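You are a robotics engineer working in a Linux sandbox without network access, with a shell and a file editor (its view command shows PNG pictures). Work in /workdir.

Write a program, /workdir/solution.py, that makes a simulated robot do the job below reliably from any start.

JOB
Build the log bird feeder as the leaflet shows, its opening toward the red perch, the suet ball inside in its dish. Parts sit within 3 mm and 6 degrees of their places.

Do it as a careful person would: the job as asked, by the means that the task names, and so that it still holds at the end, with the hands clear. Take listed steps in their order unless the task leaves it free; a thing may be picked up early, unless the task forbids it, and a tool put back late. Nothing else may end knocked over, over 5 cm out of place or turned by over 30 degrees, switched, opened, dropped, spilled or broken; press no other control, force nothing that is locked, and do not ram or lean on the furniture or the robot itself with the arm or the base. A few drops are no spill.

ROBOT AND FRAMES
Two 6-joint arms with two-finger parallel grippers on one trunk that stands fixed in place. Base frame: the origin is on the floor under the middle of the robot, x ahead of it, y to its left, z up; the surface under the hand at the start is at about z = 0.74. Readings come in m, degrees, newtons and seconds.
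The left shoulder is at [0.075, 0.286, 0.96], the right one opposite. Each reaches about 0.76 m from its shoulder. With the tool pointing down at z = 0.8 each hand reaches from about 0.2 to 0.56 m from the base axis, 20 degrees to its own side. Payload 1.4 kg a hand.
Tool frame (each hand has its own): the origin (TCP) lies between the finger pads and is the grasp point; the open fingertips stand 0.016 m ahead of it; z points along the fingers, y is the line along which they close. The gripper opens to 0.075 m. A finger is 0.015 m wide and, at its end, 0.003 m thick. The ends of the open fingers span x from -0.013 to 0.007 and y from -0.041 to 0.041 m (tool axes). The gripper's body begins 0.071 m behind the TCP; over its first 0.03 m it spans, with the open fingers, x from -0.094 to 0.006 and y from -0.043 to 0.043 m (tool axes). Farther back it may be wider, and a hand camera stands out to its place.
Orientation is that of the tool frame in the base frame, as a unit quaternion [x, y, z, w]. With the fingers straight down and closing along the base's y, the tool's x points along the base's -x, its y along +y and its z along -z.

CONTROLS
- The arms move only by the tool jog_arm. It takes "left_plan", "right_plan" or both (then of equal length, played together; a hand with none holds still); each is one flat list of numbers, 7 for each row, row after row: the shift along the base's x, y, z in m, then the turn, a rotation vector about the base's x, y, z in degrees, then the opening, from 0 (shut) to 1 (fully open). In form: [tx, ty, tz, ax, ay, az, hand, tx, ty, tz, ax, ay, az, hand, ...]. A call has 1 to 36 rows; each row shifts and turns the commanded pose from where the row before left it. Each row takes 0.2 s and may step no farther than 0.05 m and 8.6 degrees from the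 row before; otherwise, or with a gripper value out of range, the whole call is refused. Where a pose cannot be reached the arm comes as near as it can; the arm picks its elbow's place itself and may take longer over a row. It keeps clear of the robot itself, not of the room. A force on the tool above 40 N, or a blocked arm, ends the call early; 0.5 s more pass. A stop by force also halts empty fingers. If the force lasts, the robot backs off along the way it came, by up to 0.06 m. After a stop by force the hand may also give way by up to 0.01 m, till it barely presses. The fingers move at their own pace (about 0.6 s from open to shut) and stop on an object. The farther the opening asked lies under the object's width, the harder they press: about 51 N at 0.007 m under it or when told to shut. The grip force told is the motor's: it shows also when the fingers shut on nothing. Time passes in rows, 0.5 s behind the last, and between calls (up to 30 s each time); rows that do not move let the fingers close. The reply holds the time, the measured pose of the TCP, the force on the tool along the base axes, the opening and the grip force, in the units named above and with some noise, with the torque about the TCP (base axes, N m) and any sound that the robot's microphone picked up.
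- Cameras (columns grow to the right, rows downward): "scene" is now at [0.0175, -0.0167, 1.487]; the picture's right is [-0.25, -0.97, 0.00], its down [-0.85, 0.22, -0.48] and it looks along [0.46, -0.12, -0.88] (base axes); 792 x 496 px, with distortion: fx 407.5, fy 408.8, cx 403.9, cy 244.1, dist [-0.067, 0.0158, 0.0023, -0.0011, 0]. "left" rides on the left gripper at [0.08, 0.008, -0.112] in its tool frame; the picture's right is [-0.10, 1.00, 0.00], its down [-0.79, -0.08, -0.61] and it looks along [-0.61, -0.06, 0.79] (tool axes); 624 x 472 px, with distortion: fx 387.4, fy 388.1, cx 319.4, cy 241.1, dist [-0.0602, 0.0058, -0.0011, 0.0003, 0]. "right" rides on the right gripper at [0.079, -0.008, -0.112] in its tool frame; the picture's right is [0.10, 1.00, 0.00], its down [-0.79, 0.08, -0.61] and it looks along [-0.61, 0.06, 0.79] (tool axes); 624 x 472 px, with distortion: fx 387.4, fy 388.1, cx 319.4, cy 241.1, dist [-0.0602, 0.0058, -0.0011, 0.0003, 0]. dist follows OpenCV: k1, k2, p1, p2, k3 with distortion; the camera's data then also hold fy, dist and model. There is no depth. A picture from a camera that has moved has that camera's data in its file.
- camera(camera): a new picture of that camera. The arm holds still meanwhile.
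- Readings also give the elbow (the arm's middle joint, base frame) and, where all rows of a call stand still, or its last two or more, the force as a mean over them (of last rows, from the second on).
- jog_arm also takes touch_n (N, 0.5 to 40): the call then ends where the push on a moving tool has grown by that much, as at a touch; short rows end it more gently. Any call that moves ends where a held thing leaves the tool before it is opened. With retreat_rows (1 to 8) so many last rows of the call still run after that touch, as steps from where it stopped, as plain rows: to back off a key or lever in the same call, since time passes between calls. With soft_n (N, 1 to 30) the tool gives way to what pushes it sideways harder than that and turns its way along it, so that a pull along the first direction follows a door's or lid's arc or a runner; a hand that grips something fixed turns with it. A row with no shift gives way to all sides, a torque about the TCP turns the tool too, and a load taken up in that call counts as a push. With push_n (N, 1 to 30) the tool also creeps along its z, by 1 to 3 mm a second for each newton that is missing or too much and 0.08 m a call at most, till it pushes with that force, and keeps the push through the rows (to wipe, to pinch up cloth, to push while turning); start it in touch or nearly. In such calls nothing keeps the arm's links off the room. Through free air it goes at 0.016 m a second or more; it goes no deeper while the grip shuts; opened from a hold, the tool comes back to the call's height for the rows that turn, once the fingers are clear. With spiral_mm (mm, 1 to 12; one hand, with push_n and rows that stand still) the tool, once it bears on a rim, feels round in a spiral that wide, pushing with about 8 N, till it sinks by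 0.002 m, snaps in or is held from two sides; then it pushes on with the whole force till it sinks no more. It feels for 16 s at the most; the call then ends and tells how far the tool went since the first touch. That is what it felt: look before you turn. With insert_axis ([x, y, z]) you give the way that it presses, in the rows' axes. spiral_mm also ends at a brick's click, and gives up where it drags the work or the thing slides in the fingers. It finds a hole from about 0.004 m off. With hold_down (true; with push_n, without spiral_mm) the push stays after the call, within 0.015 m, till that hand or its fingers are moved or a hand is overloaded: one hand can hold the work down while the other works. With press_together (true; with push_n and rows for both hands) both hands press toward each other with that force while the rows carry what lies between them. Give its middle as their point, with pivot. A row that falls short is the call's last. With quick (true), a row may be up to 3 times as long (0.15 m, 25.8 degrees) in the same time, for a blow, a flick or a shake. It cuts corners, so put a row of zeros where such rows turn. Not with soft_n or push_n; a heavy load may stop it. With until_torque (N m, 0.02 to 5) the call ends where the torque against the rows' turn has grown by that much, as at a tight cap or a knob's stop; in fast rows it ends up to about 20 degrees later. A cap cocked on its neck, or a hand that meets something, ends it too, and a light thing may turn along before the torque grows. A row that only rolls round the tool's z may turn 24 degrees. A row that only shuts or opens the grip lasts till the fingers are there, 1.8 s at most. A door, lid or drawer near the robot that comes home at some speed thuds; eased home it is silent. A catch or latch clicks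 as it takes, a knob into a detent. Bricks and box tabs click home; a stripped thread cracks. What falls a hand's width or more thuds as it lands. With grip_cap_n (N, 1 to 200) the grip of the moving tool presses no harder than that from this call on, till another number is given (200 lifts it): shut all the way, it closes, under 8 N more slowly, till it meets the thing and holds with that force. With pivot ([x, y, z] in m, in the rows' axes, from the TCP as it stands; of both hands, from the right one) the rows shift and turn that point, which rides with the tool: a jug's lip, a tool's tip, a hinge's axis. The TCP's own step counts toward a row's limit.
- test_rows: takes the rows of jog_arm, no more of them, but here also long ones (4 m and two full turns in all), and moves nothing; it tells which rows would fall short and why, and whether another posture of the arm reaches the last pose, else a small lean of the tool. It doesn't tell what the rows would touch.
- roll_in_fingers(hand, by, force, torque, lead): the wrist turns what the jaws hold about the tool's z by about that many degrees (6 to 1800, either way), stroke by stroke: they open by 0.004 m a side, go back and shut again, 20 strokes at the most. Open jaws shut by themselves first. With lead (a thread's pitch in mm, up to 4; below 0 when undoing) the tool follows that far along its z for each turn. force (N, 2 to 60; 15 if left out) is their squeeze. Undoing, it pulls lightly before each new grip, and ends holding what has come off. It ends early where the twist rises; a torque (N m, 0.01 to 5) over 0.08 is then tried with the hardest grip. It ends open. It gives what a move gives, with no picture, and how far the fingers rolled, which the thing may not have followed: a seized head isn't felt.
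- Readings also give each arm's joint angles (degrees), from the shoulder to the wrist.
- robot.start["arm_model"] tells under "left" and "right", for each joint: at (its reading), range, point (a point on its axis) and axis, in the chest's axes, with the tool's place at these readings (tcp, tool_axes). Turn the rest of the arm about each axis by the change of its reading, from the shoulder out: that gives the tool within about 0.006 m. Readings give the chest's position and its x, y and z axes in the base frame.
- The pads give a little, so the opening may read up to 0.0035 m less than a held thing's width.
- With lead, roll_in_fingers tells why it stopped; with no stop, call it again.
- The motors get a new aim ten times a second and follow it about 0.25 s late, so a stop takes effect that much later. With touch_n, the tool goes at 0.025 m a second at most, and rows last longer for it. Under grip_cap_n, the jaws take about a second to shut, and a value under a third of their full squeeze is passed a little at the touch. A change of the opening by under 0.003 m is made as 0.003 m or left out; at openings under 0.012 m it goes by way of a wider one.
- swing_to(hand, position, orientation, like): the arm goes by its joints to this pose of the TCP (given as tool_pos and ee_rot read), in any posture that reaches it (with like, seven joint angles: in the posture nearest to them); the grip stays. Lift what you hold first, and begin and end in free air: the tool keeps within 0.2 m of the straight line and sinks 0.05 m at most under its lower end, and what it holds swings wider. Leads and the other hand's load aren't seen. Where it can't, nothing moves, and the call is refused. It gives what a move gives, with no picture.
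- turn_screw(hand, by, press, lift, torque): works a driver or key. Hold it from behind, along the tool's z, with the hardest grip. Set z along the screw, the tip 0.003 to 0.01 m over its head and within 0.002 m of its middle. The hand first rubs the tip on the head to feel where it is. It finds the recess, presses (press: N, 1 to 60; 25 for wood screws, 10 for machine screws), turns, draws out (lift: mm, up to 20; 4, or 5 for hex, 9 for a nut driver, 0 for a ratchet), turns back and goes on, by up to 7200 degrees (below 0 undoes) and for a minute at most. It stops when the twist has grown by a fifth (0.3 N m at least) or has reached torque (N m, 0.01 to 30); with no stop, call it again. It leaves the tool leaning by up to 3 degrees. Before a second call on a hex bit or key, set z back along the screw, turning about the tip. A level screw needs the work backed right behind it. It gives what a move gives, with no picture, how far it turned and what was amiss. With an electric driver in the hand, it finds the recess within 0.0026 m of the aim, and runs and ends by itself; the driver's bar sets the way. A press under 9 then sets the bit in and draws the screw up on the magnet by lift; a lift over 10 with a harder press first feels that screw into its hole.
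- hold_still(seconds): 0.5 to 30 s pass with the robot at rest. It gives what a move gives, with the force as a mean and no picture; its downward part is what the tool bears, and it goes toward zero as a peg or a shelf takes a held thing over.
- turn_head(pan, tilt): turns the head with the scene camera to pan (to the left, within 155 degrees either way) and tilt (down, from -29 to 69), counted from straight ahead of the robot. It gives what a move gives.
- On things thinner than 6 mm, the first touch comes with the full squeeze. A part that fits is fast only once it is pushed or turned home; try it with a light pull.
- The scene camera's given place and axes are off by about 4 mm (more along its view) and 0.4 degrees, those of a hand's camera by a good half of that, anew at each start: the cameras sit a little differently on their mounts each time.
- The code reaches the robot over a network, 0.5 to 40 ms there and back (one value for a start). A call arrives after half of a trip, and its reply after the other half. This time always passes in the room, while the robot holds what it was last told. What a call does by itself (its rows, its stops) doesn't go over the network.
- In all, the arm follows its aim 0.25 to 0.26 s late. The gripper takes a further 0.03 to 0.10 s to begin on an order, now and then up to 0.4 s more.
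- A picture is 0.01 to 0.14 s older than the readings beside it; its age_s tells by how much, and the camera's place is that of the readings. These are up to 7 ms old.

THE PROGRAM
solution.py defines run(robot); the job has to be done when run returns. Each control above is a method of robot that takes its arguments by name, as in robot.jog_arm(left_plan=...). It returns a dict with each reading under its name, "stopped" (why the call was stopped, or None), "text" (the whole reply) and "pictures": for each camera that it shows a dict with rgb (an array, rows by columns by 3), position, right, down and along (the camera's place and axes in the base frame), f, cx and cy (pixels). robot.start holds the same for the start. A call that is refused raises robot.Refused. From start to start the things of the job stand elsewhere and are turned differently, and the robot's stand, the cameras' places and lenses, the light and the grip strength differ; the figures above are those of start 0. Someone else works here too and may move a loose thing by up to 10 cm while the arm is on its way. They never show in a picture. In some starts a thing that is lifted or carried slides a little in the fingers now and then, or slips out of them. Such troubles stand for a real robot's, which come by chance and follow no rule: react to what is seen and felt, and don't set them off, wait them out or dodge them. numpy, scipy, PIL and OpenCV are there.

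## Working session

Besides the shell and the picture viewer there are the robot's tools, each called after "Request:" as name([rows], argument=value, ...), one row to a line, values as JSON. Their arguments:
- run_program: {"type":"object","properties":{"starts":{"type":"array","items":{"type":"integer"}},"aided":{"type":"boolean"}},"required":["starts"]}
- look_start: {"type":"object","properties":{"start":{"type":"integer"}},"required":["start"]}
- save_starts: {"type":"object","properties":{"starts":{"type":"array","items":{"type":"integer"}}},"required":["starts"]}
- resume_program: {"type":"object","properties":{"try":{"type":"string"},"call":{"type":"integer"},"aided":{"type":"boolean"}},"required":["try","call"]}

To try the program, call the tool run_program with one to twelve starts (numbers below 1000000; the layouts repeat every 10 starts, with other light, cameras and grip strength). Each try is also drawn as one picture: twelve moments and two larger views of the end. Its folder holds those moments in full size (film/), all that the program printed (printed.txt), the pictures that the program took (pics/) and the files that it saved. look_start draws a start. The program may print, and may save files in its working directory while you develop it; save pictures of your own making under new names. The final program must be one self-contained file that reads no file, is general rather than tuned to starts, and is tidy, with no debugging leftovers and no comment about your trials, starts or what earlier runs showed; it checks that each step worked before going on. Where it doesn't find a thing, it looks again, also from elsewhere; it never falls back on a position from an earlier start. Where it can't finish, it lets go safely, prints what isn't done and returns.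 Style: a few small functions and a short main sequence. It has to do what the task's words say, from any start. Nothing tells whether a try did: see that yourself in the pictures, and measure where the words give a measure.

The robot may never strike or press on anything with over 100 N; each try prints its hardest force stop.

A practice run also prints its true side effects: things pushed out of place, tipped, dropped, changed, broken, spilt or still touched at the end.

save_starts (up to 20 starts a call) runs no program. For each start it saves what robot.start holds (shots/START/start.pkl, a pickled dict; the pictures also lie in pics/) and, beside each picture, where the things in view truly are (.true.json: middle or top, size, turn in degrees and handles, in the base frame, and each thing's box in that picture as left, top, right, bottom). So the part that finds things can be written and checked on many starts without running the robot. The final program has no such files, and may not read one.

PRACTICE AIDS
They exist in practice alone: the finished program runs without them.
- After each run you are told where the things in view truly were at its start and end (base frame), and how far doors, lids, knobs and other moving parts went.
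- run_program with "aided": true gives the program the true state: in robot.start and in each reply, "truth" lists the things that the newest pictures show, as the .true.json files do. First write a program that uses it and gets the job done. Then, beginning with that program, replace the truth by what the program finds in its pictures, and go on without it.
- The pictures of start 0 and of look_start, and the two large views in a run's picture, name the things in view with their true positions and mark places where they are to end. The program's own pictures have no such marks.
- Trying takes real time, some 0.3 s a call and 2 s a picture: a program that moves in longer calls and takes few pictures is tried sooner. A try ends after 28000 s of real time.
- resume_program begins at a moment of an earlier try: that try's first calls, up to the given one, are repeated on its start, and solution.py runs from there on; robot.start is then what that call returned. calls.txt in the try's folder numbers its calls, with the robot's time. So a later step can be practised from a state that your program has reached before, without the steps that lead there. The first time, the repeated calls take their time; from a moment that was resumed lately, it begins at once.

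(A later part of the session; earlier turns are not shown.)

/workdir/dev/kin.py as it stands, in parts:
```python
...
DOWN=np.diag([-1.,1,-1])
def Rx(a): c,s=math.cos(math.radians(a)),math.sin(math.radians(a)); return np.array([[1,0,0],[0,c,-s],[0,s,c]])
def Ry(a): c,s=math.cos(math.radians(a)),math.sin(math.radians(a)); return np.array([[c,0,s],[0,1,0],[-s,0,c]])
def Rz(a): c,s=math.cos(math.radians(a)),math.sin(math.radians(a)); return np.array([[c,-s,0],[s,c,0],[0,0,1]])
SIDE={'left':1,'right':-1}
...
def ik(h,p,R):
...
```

```bash
cd /workdir; python3 - <<'E'
import pickle,numpy as np,cv2
L=pickle.load(open('runs/005_start2/log.pkl','rb'))
ims=[r['pictures']['left']['rgb'][::-1,::-1] for r in L]
def up(i,s=2.): return cv2.resize(ims[i][130:,100:520],None,fx=s,fy=s,interpolation=cv2.INTER_CUBIC)
for k in range(3):
    m=np.vstack([np.hstack([up(4*k),up(4*k+1)]),np.hstack([up(4*k+2),up(4*k+3)])])
    cv2.imwrite(f'view/l{k}.png',m[...,::-1])
E
```

```text
(no output)
```

View /workdir/view/l0.png

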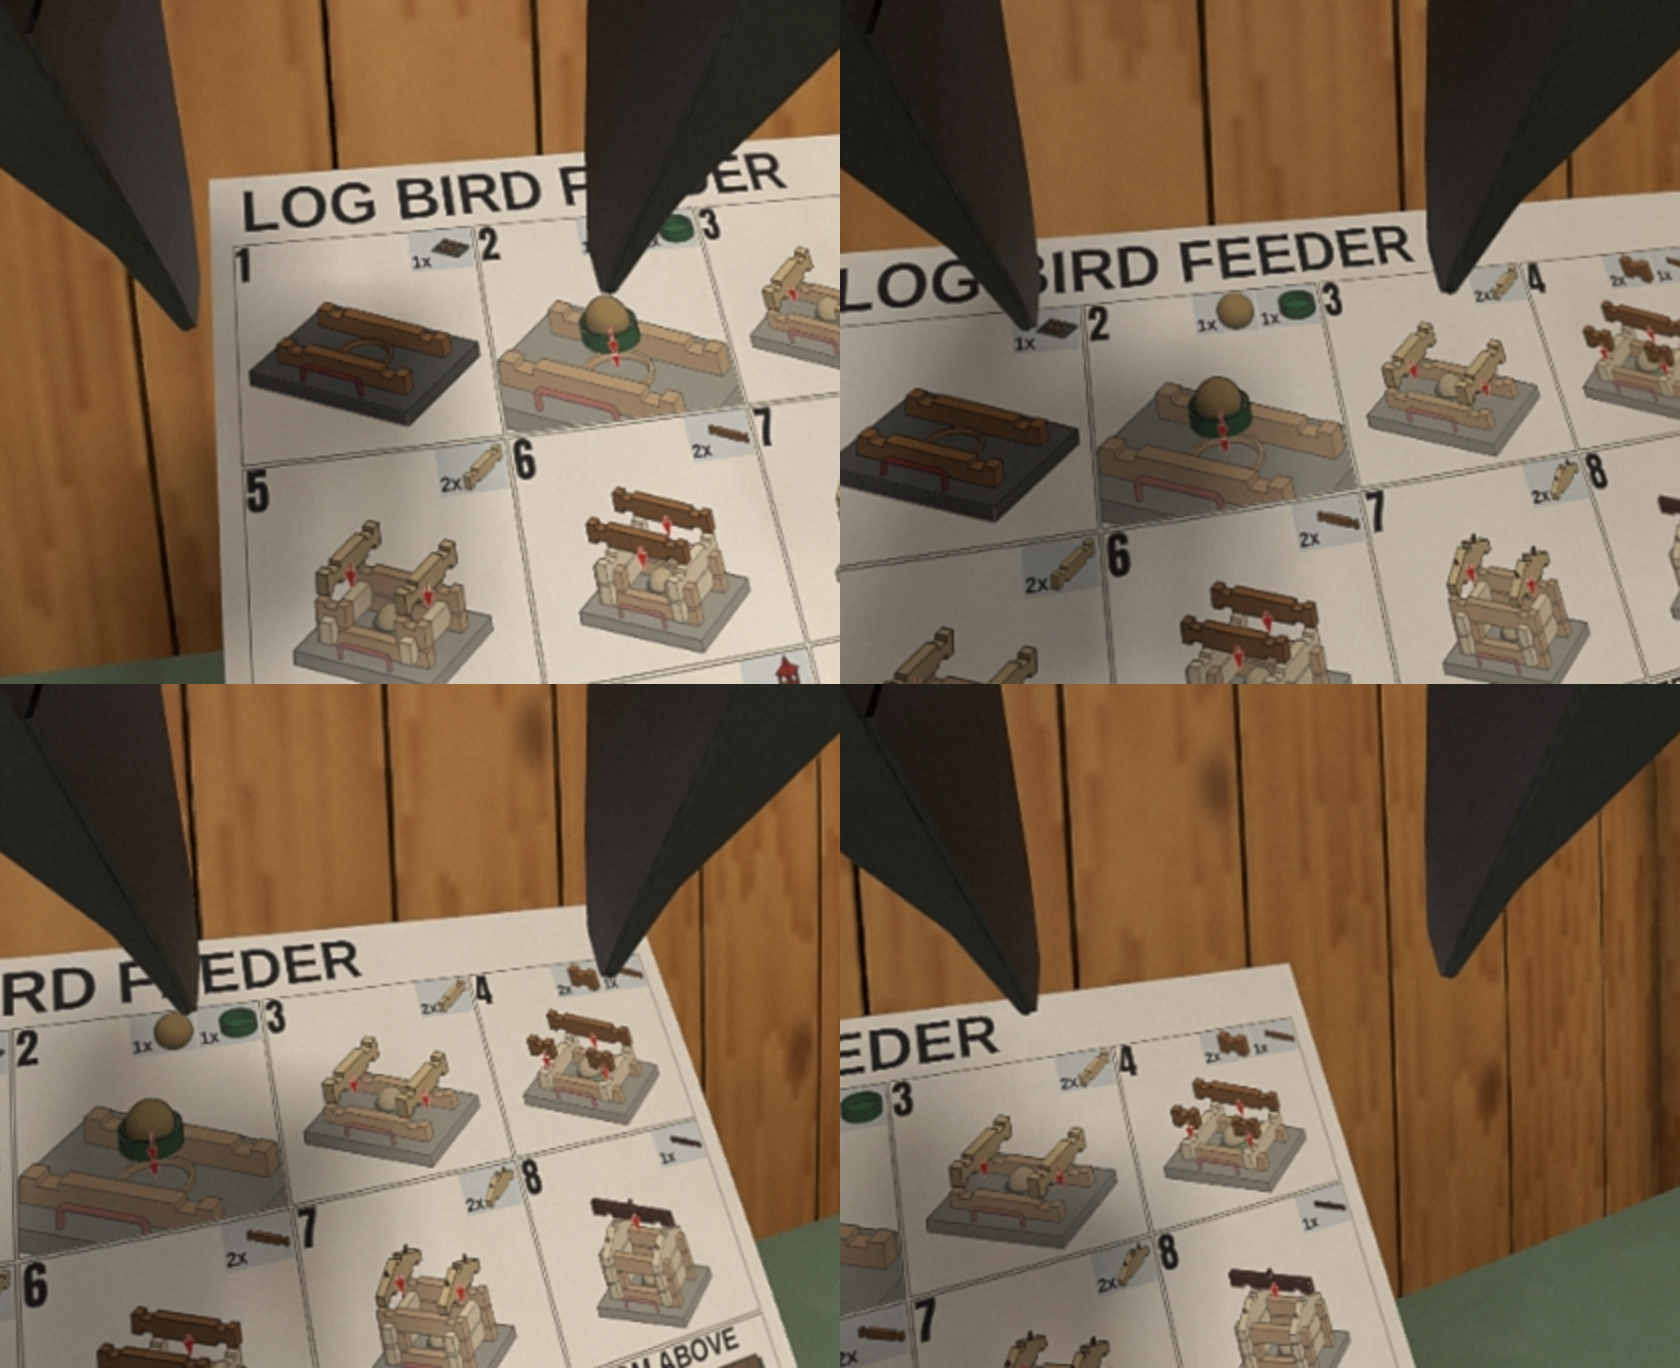

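View /workdir/view/l1.png

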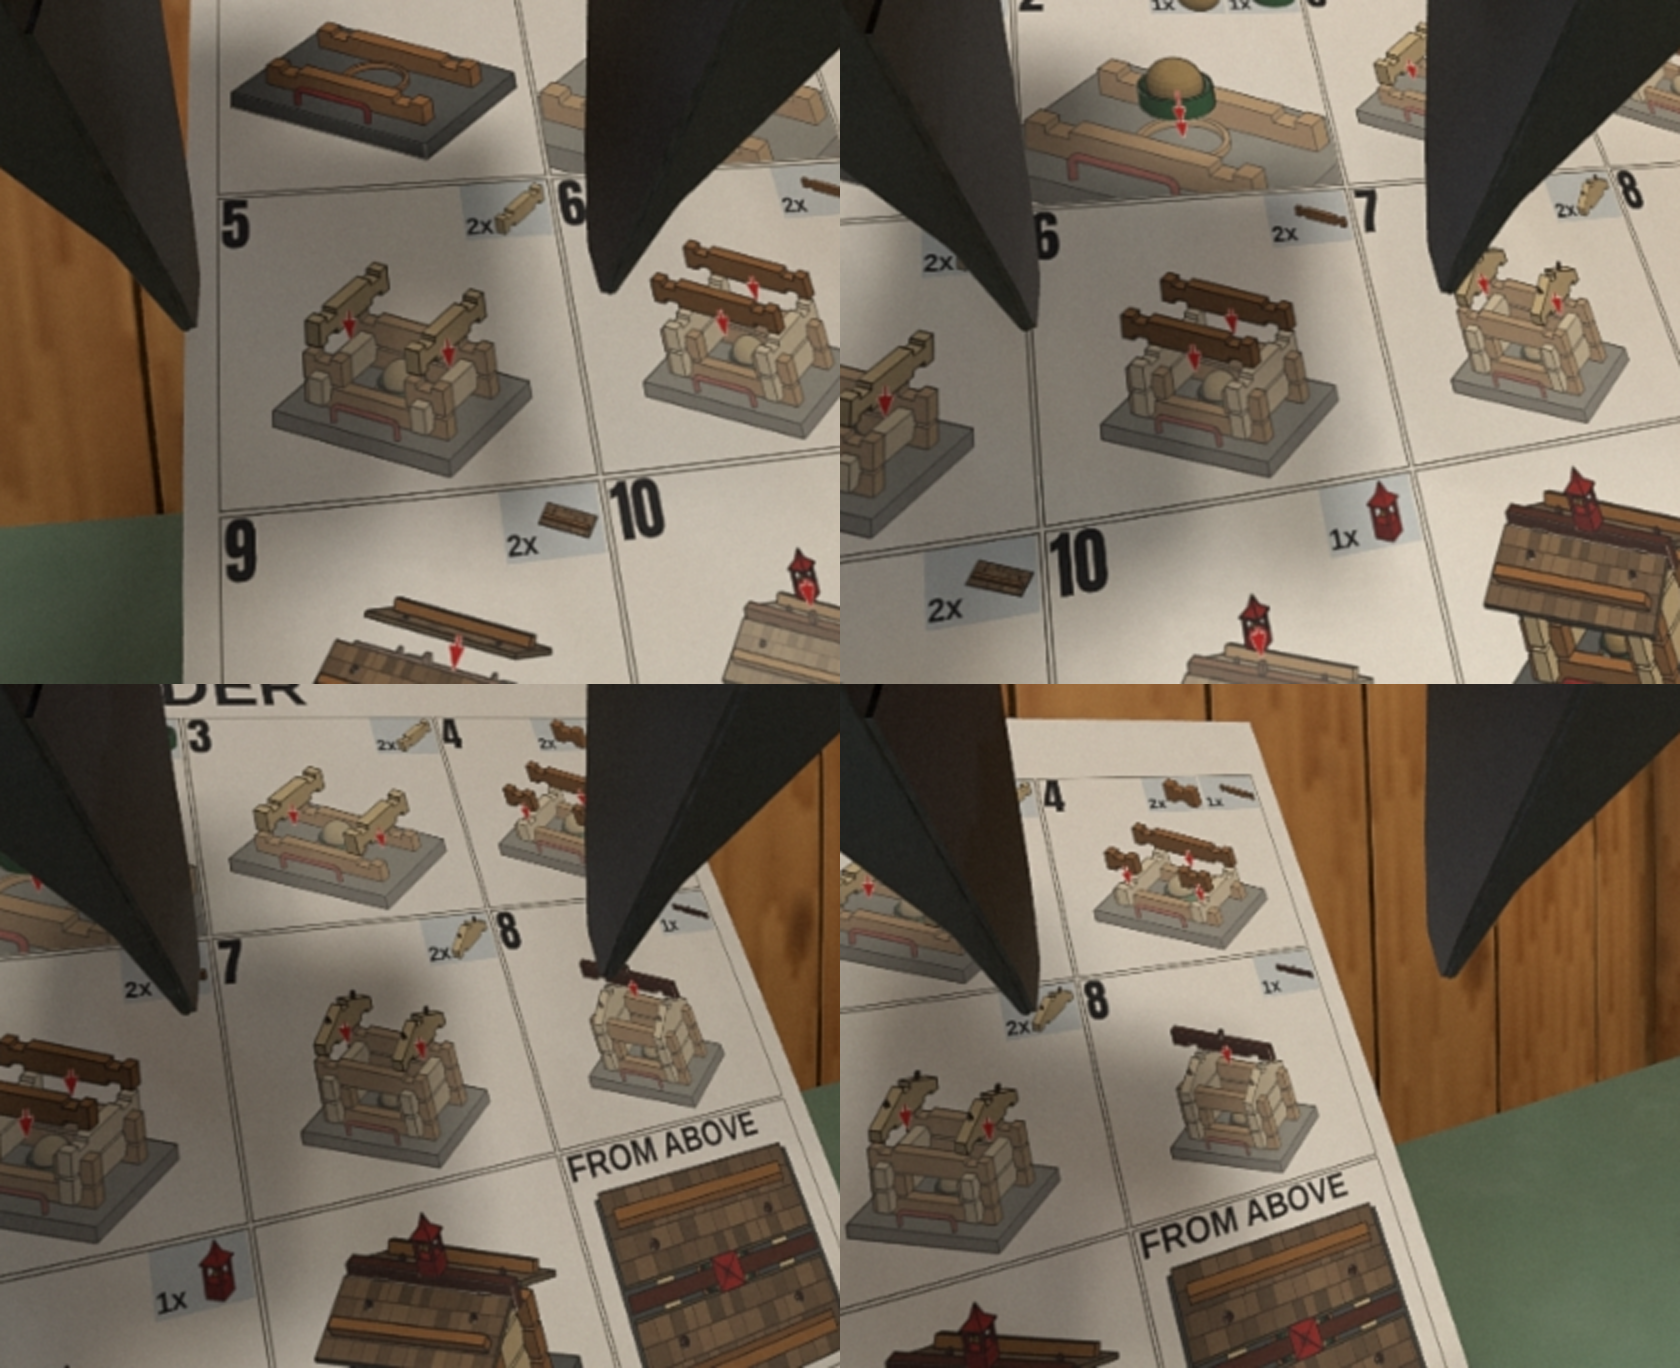

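View /workdir/view/l2.png

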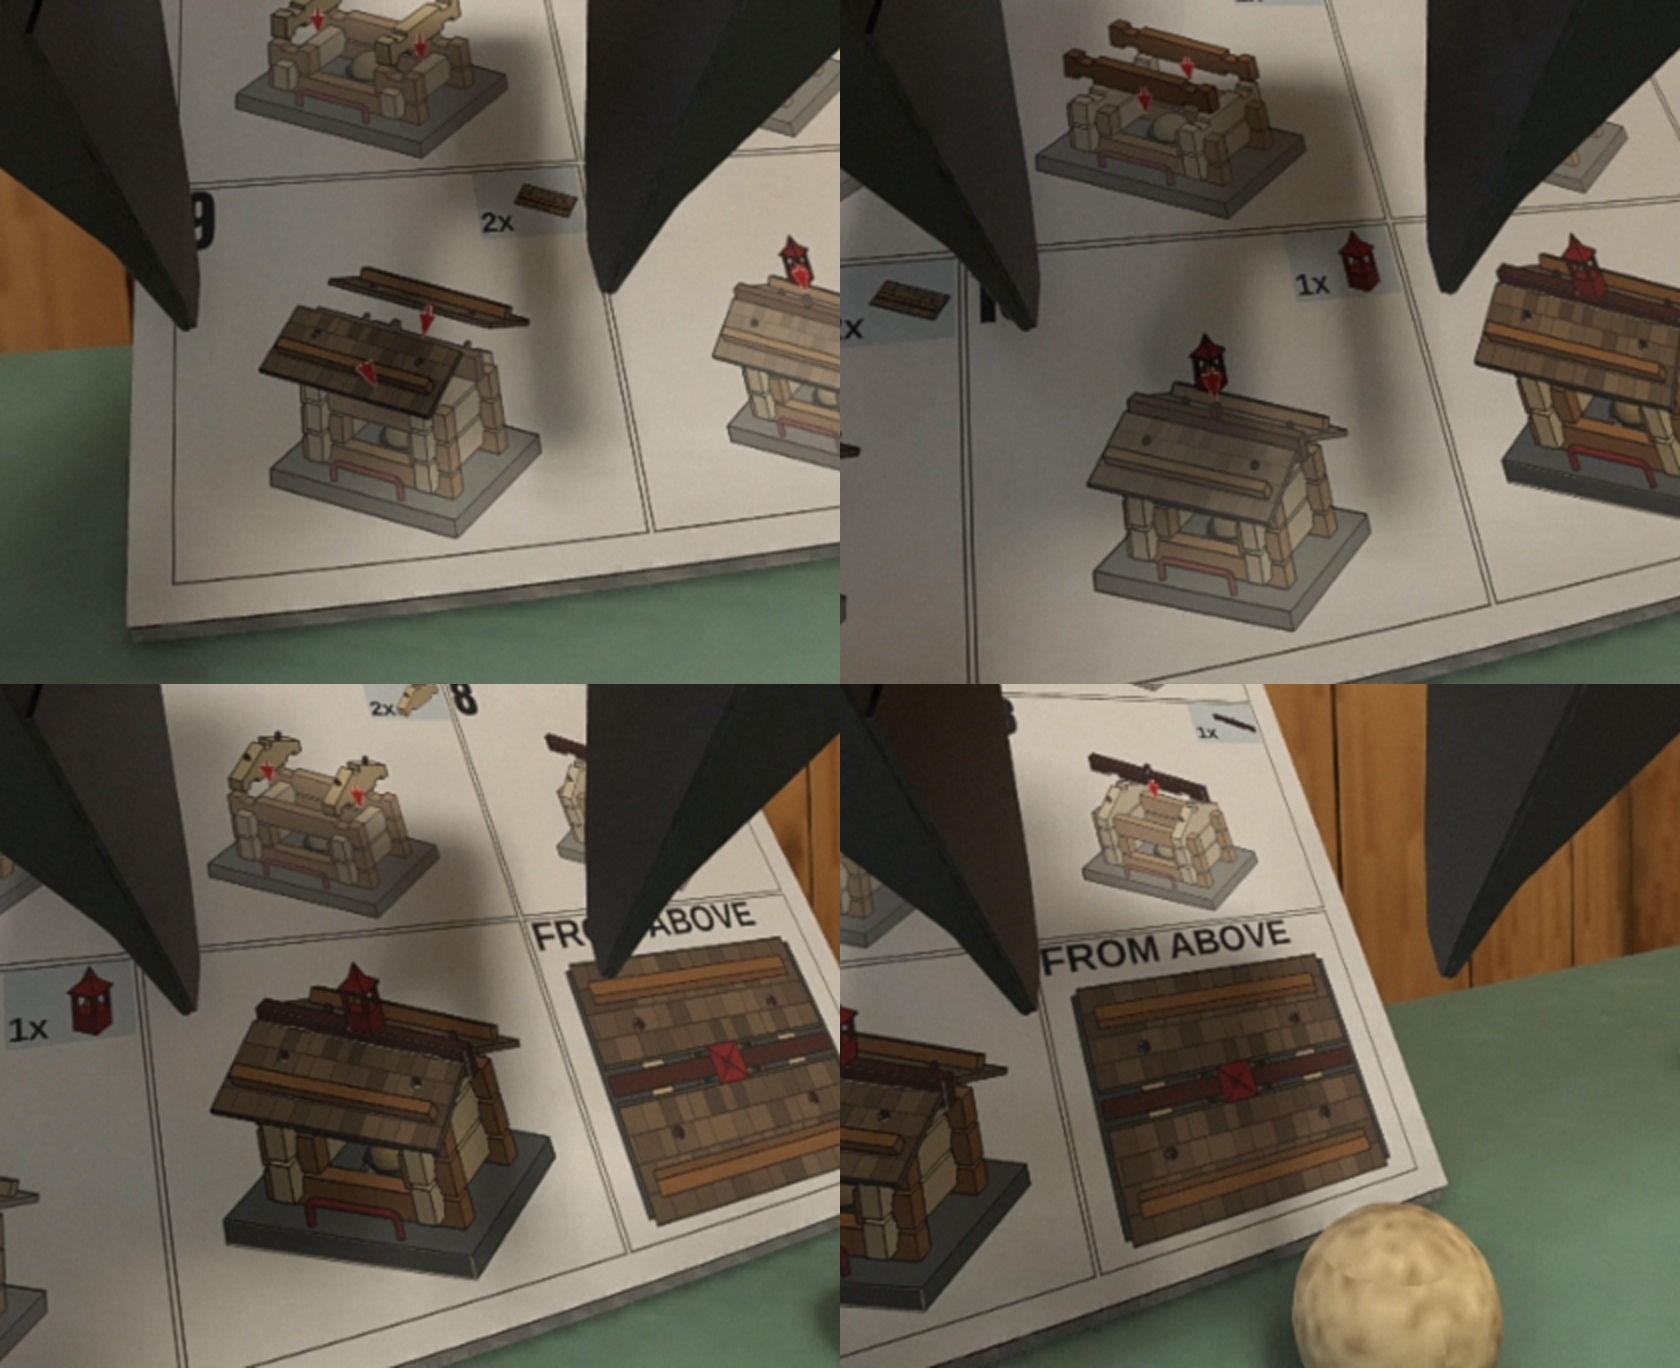

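```bash
cd /workdir; cat > solution.py <<'E'
import numpy as np, pickle, os, sys, time
sys.path.insert(0,'/workdir/dev')
from kin import *
def run(robot):
    log=[]; out=open('out.txt','w')
    def go(h,p,R):
        try:
            robot.swing_to(hand=h,position=list(map(float,p)),orientation=list(Rot.from_matrix(R).as_quat()))
            return robot.hold_still(seconds=.5)
        except robot.Refused as e: print('refused',e,file=out)
    def pic(c,name):
        r=robot.camera(camera=c); r['name']=name; log.append(r); print(len(log)-1,name,file=out); return r
    def view(h,name,c,yaw,pitch,side=0,d0=.15,zmin=.815):
        R=Rz(yaw)@Rx(side)@Ry(-pitch)@DOWN
        look=R@np.array([-.3,-.02*SIDE[h],.95])
        for dist in np.arange(d0,.4,.005):
            p=np.array(c)-look*dist-R@np.array([.08,.008*SIDE[h],-.112])
            q=ik(h,p,R)
            if q is not None and q[2]>30 and p[2]>zmin and (p+R@[.11,0,-.11])[2]>.80:
                if go(h,p+[0,0,.02],R) and go(h,p,R): pic(h,name)
                up=p+[0,0,.05]
                if ik(h,up,R) is not None: go(h,up,R)
                return
        print('no',name,yaw,pitch,file=out)
    go('right',[0.2,-0.5,0.98],Rz(-60)@DOWN)
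    pic('scene','scene')
    for yaw,pitch in ((43,0),(43,30),(-47,0),(-47,30),(0,20)): view('left','cross',[.267,.232,.756],yaw,pitch)
    for yaw,pitch in ((8,0),(-50,30),(-82,40)): view('left','cross2',[.453,.165,.756],yaw,pitch)
    for yaw,pitch in ((34,-15),(34,20),(34,45),(-56,-10),(-56,25),(0,30)): view('left','gable',[.501,.307,.764],yaw,pitch)
    for yaw,pitch in ((0,-10),(0,40),(90,-17),(90,30),(45,20)): view('left','roof',[.513,.434,.745],yaw,pitch,d0=.19)
    for yaw,pitch in ((-10,10),(-10,40)): view('left','dish',[.622,.167,.75],yaw,pitch)
    for yaw,pitch in ((0,0),(0,25),(0,45),(-45,20),(-90,0),(-90,40),(-45,45)): view('left','base',[.51,-.007,.765],yaw,pitch,d0=.2)
    go('left',[0.3,0.3,1.0],DOWN)
    for yaw,pitch in ((0,0),(45,25),(90,0),(90,40)): view('right','base',[.51,-.007,.765],yaw,pitch,d0=.2)
    for yaw,pitch in ((0,0),(0,40),(96,-15),(96,40),(-84,30),(50,30)): view('right','ridge',[.543,-.247,.762],yaw,pitch,d0=.18)
    for yaw,pitch in ((0,25),(0,50)): view('right','turret',[.708,-.268,.773],yaw,pitch,d0=.17)
    for yaw,pitch in ((0,0),(0,30),(90,0),(60,30)): view('right','stub',[.263,-.1,.756],yaw,pitch,zmin=.8)
    for yaw,pitch in ((-81,-10),(-81,30)): view('right','long',[.466,-.54,.756],yaw,pitch)
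    pickle.dump(log,open('log.pkl','wb'))
E
```

```text
(no output)
```

Request:
run_program(starts=[2], aided=true)

```text
start 2: the program ran to its end; ended at 203 s after 247 calls; force stops 0; side effects: none; picture: runs/006_start2/film.png
truly, at the start (base frame, m): pale cross log middle [0.362, -0.058, 0.756], turned -109.0 degrees; pale cross log middle [0.453, 0.165, 0.756], turned 8.0 degrees; pale cross log middle [0.402, 0.546, 0.756], turned -14.0 degrees; pale cross log middle [0.267, 0.232, 0.756], turned 133.0 degrees; long log middle [0.537, -0.148, 0.756], turned 1.0 degrees; long log middle [0.525, -0.186, 0.756], turned -2.0 degrees; long log middle [0.466, -0.54, 0.756], turned -171.0 degrees; corner stub middle [0.246, -0.252, 0.756], turned 153.0 degrees; corner stub middle [0.263, -0.1, 0.756], turned 90.0 degrees; pale gable middle [0.589, 0.303, 0.764], turned -96.0 degrees; pale gable middle [0.501, 0.307, 0.764], turned 124.0 degrees; dark ridge beam middle [0.543, -0.247, 0.762], turned 6.0 degrees; shingle roof panel middle [0.513, 0.434, 0.75], turned 0.0 degrees; shingle roof panel middle [0.464, -0.428, 0.75], turned -173.0 degrees; red bell turret middle [0.708, -0.268, 0.773], turned -37.0 degrees; green feed dish middle [0.622, 0.167, 0.75], turned 100.0 degrees
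truly, at the end (base frame, m): pale cross log middle [0.362, -0.058, 0.756], turned -109.0 degrees; pale cross log middle [0.453, 0.165, 0.756], turned 8.0 degrees; pale cross log middle [0.402, 0.546, 0.756], turned -14.0 degrees; pale cross log middle [0.267, 0.232, 0.756], turned 133.0 degrees; long log middle [0.537, -0.148, 0.756], turned 1.0 degrees; long log middle [0.525, -0.186, 0.756], turned -2.0 degrees; long log middle [0.466, -0.54, 0.756], turned -171.0 degrees; corner stub middle [0.246, -0.252, 0.756], turned 153.0 degrees; corner stub middle [0.263, -0.1, 0.756], turned 90.0 degrees; pale gable middle [0.589, 0.303, 0.764], turned -96.0 degrees; pale gable middle [0.501, 0.307, 0.764], turned 124.0 degrees; dark ridge beam middle [0.543, -0.247, 0.762], turned 6.0 degrees; shingle roof panel middle [0.513, 0.434, 0.75], turned 0.0 degrees; shingle roof panel middle [0.464, -0.428, 0.75], turned -173.0 degrees; red bell turret middle [0.708, -0.268, 0.773], turned -37.0 degrees; green feed dish middle [0.622, 0.167, 0.75], turned 100.0 degrees
```

```bash
cd /workdir; cat runs/006_start2/out.txt | tr '\n' ';'; cat > dev/show.py <<'E'
import pickle,numpy as np,cv2
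def pic(r): return list(r['pictures'].values())[0]
def mont(ims,cols,name,labels=None):
    ims=[np.ascontiguousarray(i) for i in ims]
    h=max(i.shape[0] for i in ims);w=max(i.shape[1] for i in ims)
    out=np.zeros((h*((len(ims)+cols-1)//cols),w*cols,3),np.uint8)
    for k,i in enumerate(ims):
        if labels is not None: i=i.copy();cv2.putText(i,str(labels[k]),(4,16),0,.55,(255,255,0),1,cv2.LINE_AA)
        out[k//cols*h:k//cols*h+i.shape[0],k%cols*w:k%cols*w+i.shape[1]]=i
    cv2.imwrite(f'/workdir/view/{name}.png',out[...,::-1])
E
python3 - <<'E'
import sys; sys.path.insert(0,'dev')
from show import *
L=pickle.load(open('runs/006_start2/log.pkl','rb'))
idx=list(range(1,len(L)))
mont([cv2.resize(pic(L[i])['rgb'][:360][::-1,::-1],None,fx=.5,fy=.5,interpolation=cv2.INTER_AREA) for i in idx],6,'a',idx)
E
```

```text
0 scene;1 cross;2 cross;3 cross;4 cross;5 cross;6 cross2;7 cross2;8 cross2;no gable 34 -15;9 gable;10 gable;11 gable;12 gable;13 gable;no roof 0 -10;14 roof;no roof 90 -17;15 roof;16 roof;no dish -10 10;17 dish;no base 0 0;18 base;19 base;20 base;no base -90 0;21 base;22 base;no base 0 0;23 base;no base 90 0;24 base;no ridge 0 0;25 ridge;26 ridge;27 ridge;28 ridge;29 ridge;refused it found no way there; nothing moved;30 turret;31 stub;refused it found no way there; nothing moved;32 stub;33 stub;no long -81 -10;34 long;
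```

View /workdir/view/a.png

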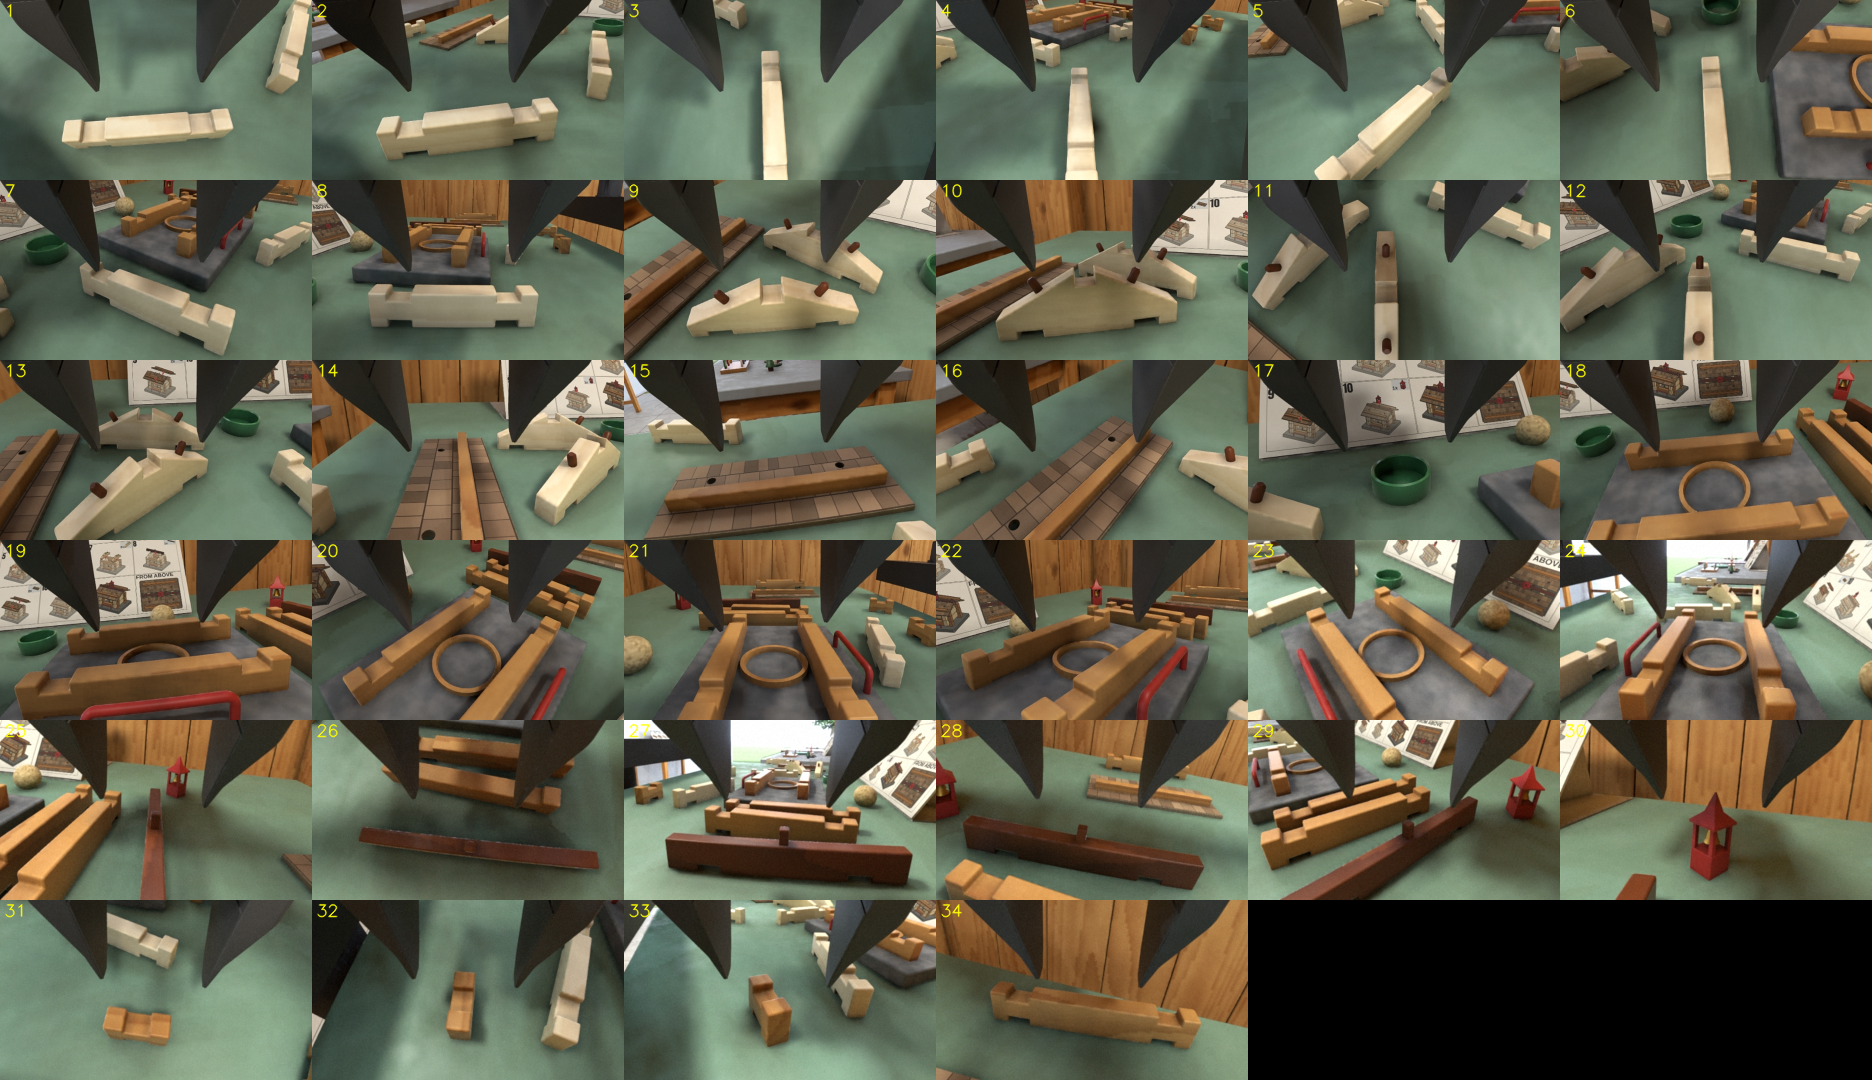

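```bash
cd /workdir; python3 - <<'E'
import sys; sys.path.insert(0,'dev')
from show import *
L=pickle.load(open('runs/006_start2/log.pkl','rb'))
def crop(i,x0,y0,x1,y1,s): return cv2.resize(pic(L[i])['rgb'][:360][::-1,::-1][y0:y1,x0:x1],None,fx=s,fy=s,interpolation=cv2.INTER_CUBIC)
g=lambda im:(255*(im/255.)**.7).astype(np.uint8)
mont([crop(8,90,170,490,330,2.2),crop(10,100,130,500,330,2.2),g(crop(27,70,170,600,350,1.66)),g(crop(15,40,160,600,360,1.57)),
 np.hstack([g(crop(30,230,130,350,330,2.3)),crop(33,220,120,350,320,2.3),g(crop(17,240,130,370,330,2.3))]),crop(19,20,130,600,360,1.5)],2,'a')
E
```

```text
(no output)
```

View /workdir/view/a.png

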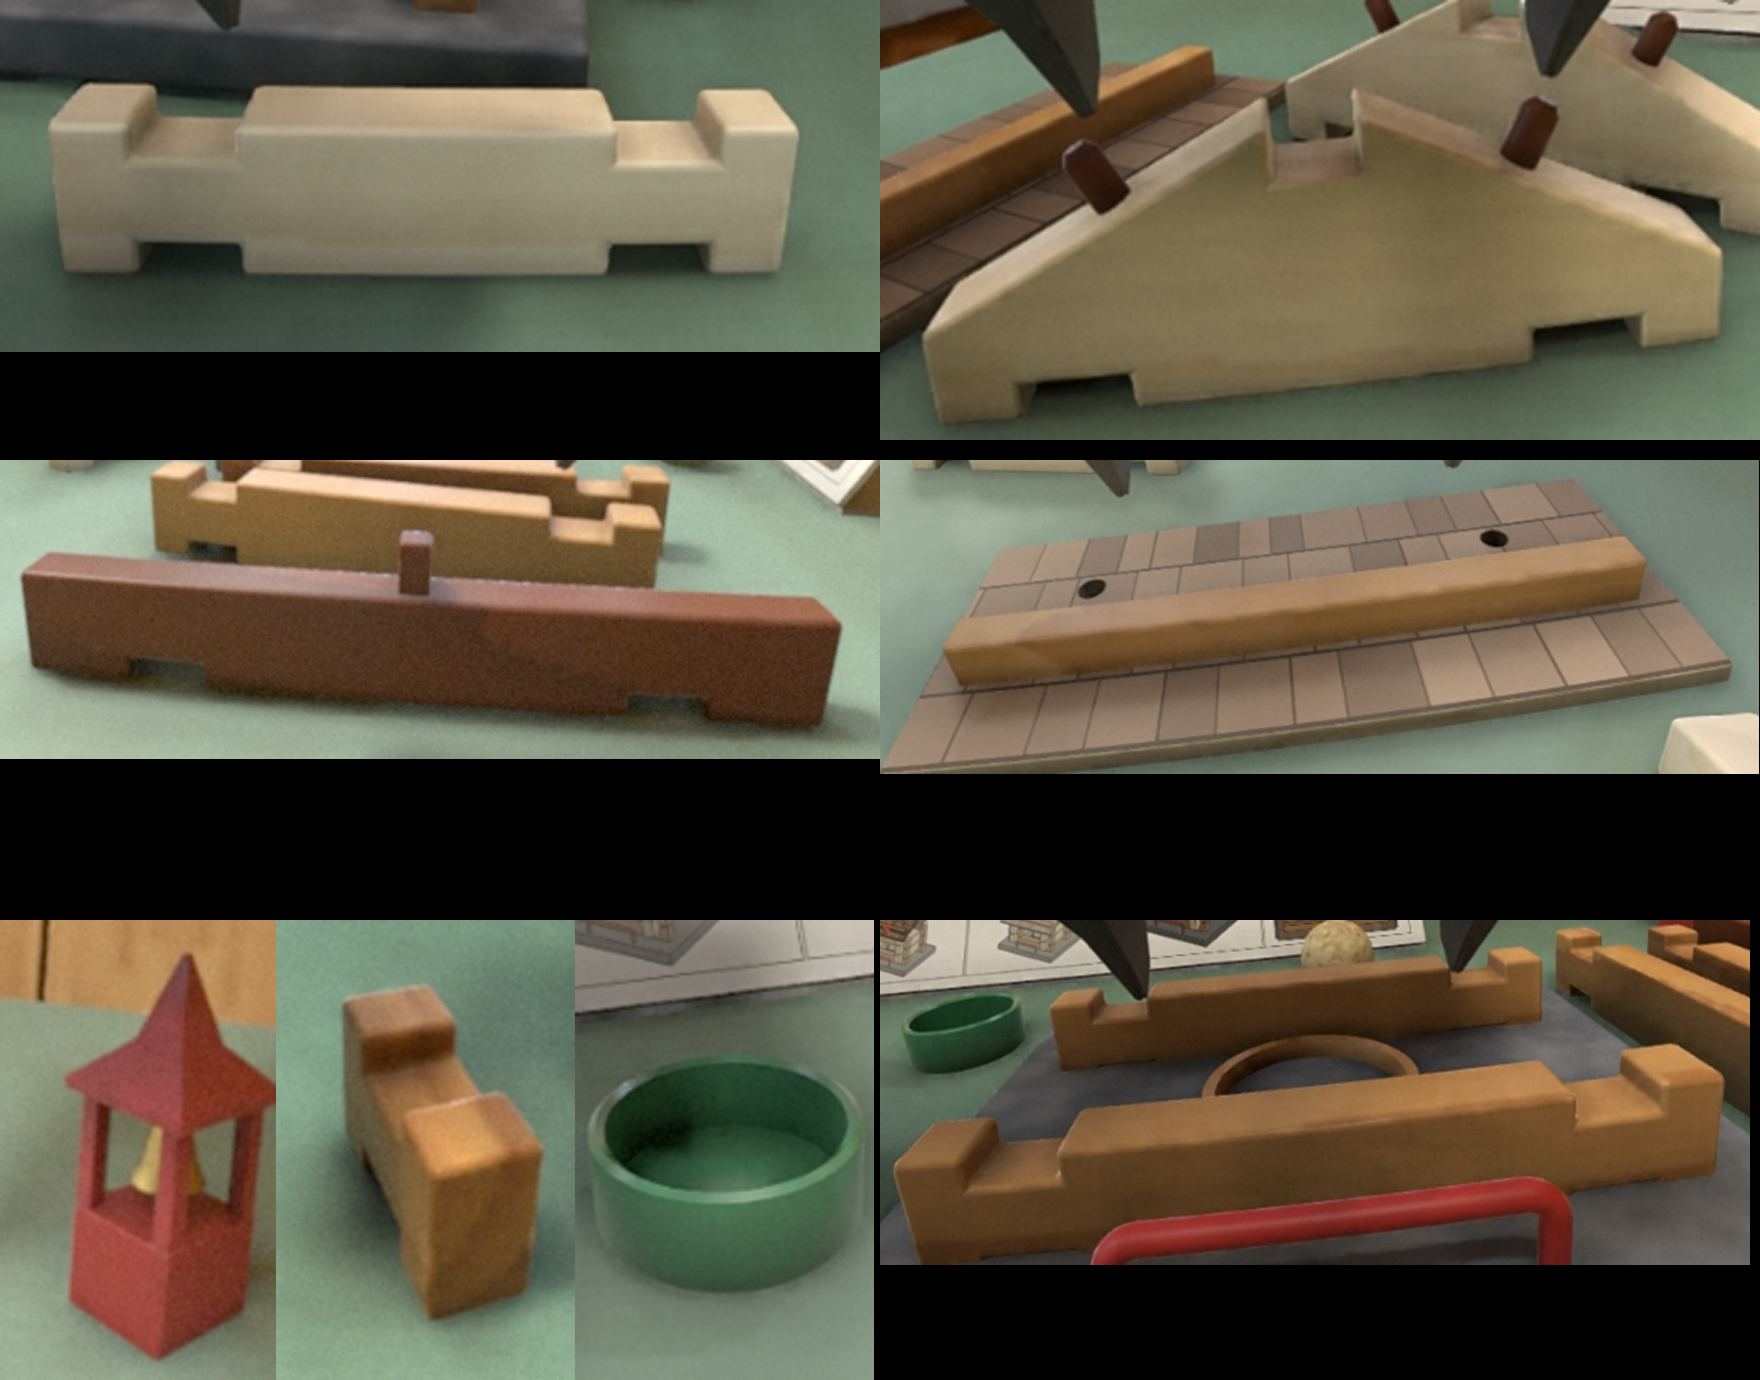

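```bash
cd /workdir; mkdir -p src
cat > solution.py <<'E'
import numpy as np, pickle, os, sys, time
sys.path.insert(0,'/workdir/dev')
from kin import *
def run(robot):
    log=[]; out=open('out.txt','w')
    def go(h,p,R):
        try:
            robot.swing_to(hand=h,position=list(map(float,p)),orientation=list(Rot.from_matrix(R).as_quat()))
            return robot.hold_still(seconds=.5)
        except robot.Refused as e: print('refused',e,file=out)
    def pic(c,name):
        t=time.time();r=robot.camera(camera=c); r['name']=name; log.append(r); print(len(log)-1,name,time.time()-t,file=out); return r
    go('right',[0.3,-0.3,0.95],DOWN); go('left',[0.3,0.3,0.95],DOWN)
    for o in (1,.6,.24,0,1):
        t=time.time();r=robot.jog_arm(left_plan=[0,0,0,0,0,0,o]*4,right_plan=[0,0,0,0,0,0,o]*4); print(time.time()-t,list(r['pictures']),file=out)
        pic('left',o);pic('right',o)
    # look at the right hand with the left camera
    go('left',[0.33,0.1,0.90],Rz(-85)@Ry(-70)@DOWN)
    for yaw in (0,45,90,-60):
        go('right',[0.33,-0.1,0.86],Rz(yaw)@DOWN); pic('left',f'hand{yaw}')
    robot.jog_arm(right_plan=[0,0,0,0,0,0,.24]*4)
    go('right',[0.33,-0.1,0.86],Rz(90)@DOWN); pic('left',f'hand')
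    go('right',[0.33,0.0,0.86],Rz(0)@DOWN); pic('left',f'hand')
    go('right',[0.33,0.0,0.86],Rz(90)@DOWN); pic('left',f'hand')
    pickle.dump(log,open('log.pkl','wb'))
E
```

```text
(no output)
```

Request:
run_program(starts=[2], aided=true)

```text
start 2: the program ran to its end; ended at 30 s after 42 calls; force stops 0; side effects: none; picture: runs/007_start2/film.png
truly, at the start (base frame, m): pale cross log middle [0.362, -0.058, 0.756], turned -109.0 degrees; pale cross log middle [0.453, 0.165, 0.756], turned 8.0 degrees; pale cross log middle [0.402, 0.546, 0.756], turned -14.0 degrees; pale cross log middle [0.267, 0.232, 0.756], turned 133.0 degrees; long log middle [0.537, -0.148, 0.756], turned 1.0 degrees; long log middle [0.525, -0.186, 0.756], turned -2.0 degrees; long log middle [0.466, -0.54, 0.756], turned -171.0 degrees; corner stub middle [0.246, -0.252, 0.756], turned 153.0 degrees; corner stub middle [0.263, -0.1, 0.756], turned 90.0 degrees; pale gable middle [0.589, 0.303, 0.764], turned -96.0 degrees; pale gable middle [0.501, 0.307, 0.764], turned 124.0 degrees; dark ridge beam middle [0.543, -0.247, 0.762], turned 6.0 degrees; shingle roof panel middle [0.513, 0.434, 0.75], turned 0.0 degrees; shingle roof panel middle [0.464, -0.428, 0.75], turned -173.0 degrees; red bell turret middle [0.708, -0.268, 0.773], turned -37.0 degrees; green feed dish middle [0.622, 0.167, 0.75], turned 100.0 degrees
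truly, at the end (base frame, m): pale cross log middle [0.362, -0.058, 0.756], turned -109.0 degrees; pale cross log middle [0.453, 0.165, 0.756], turned 8.0 degrees; pale cross log middle [0.402, 0.546, 0.756], turned -14.0 degrees; pale cross log middle [0.267, 0.232, 0.756], turned 133.0 degrees; long log middle [0.537, -0.148, 0.756], turned 1.0 degrees; long log middle [0.525, -0.186, 0.756], turned -2.0 degrees; long log middle [0.466, -0.54, 0.756], turned -171.0 degrees; corner stub middle [0.246, -0.252, 0.756], turned 153.0 degrees; corner stub middle [0.263, -0.1, 0.756], turned 90.0 degrees; pale gable middle [0.589, 0.303, 0.764], turned -96.0 degrees; pale gable middle [0.501, 0.307, 0.764], turned 124.0 degrees; dark ridge beam middle [0.543, -0.247, 0.762], turned 6.0 degrees; shingle roof panel middle [0.513, 0.434, 0.75], turned 0.0 degrees; shingle roof panel middle [0.464, -0.428, 0.75], turned -173.0 degrees; red bell turret middle [0.708, -0.268, 0.773], turned -37.0 degrees; green feed dish middle [0.622, 0.167, 0.75], turned 100.0 degrees
```

```bash
cd /workdir; cat runs/007_start2/out.txt | cut -c1-40| tr '\n' ';'; python3 - <<'E'
import sys; sys.path.insert(0,'dev')
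from show import *
L=pickle.load(open('runs/007_start2/log.pkl','rb'))
g=lambda im:(255*(im/255.)**.6).astype(np.uint8)
idx=[0,4,7]+list(range(10,len(L)))
idx=[i for i in idx if i!=11]
mont([g(pic(L[i])['rgb'] if i<10 else pic(L[i])['rgb'][::-1,::-1]) for i in idx],3,'a',idx)
E
```

```text
0.7216296195983887 [];0 1 1.037794828414917;1 1 0.5230445861816406;1.0661499500274658 [];2 0.6 0.6526703834533691;3 0.6 0.6718039512634277;0.8985881805419922 [];4 0.24 0.6520059108734131;5 0.24 0.6670613288879395;0.7953460216522217 [];6 0 1.0194993019104004;7 0 0.5482501983642578;0.9079296588897705 [];8 1 0.5604372024536133;9 1 0.6483447551727295;10 hand0 0.7035074234008789;11 hand45 0.6375386714935303;12 hand90 0.5954113006591797;13 hand-60 0.6529073715209961;14 hand 1.0411031246185303;15 hand 0.6400070190429688;refused it found no way there; nothing m;16 hand 0.73372483253479;
```

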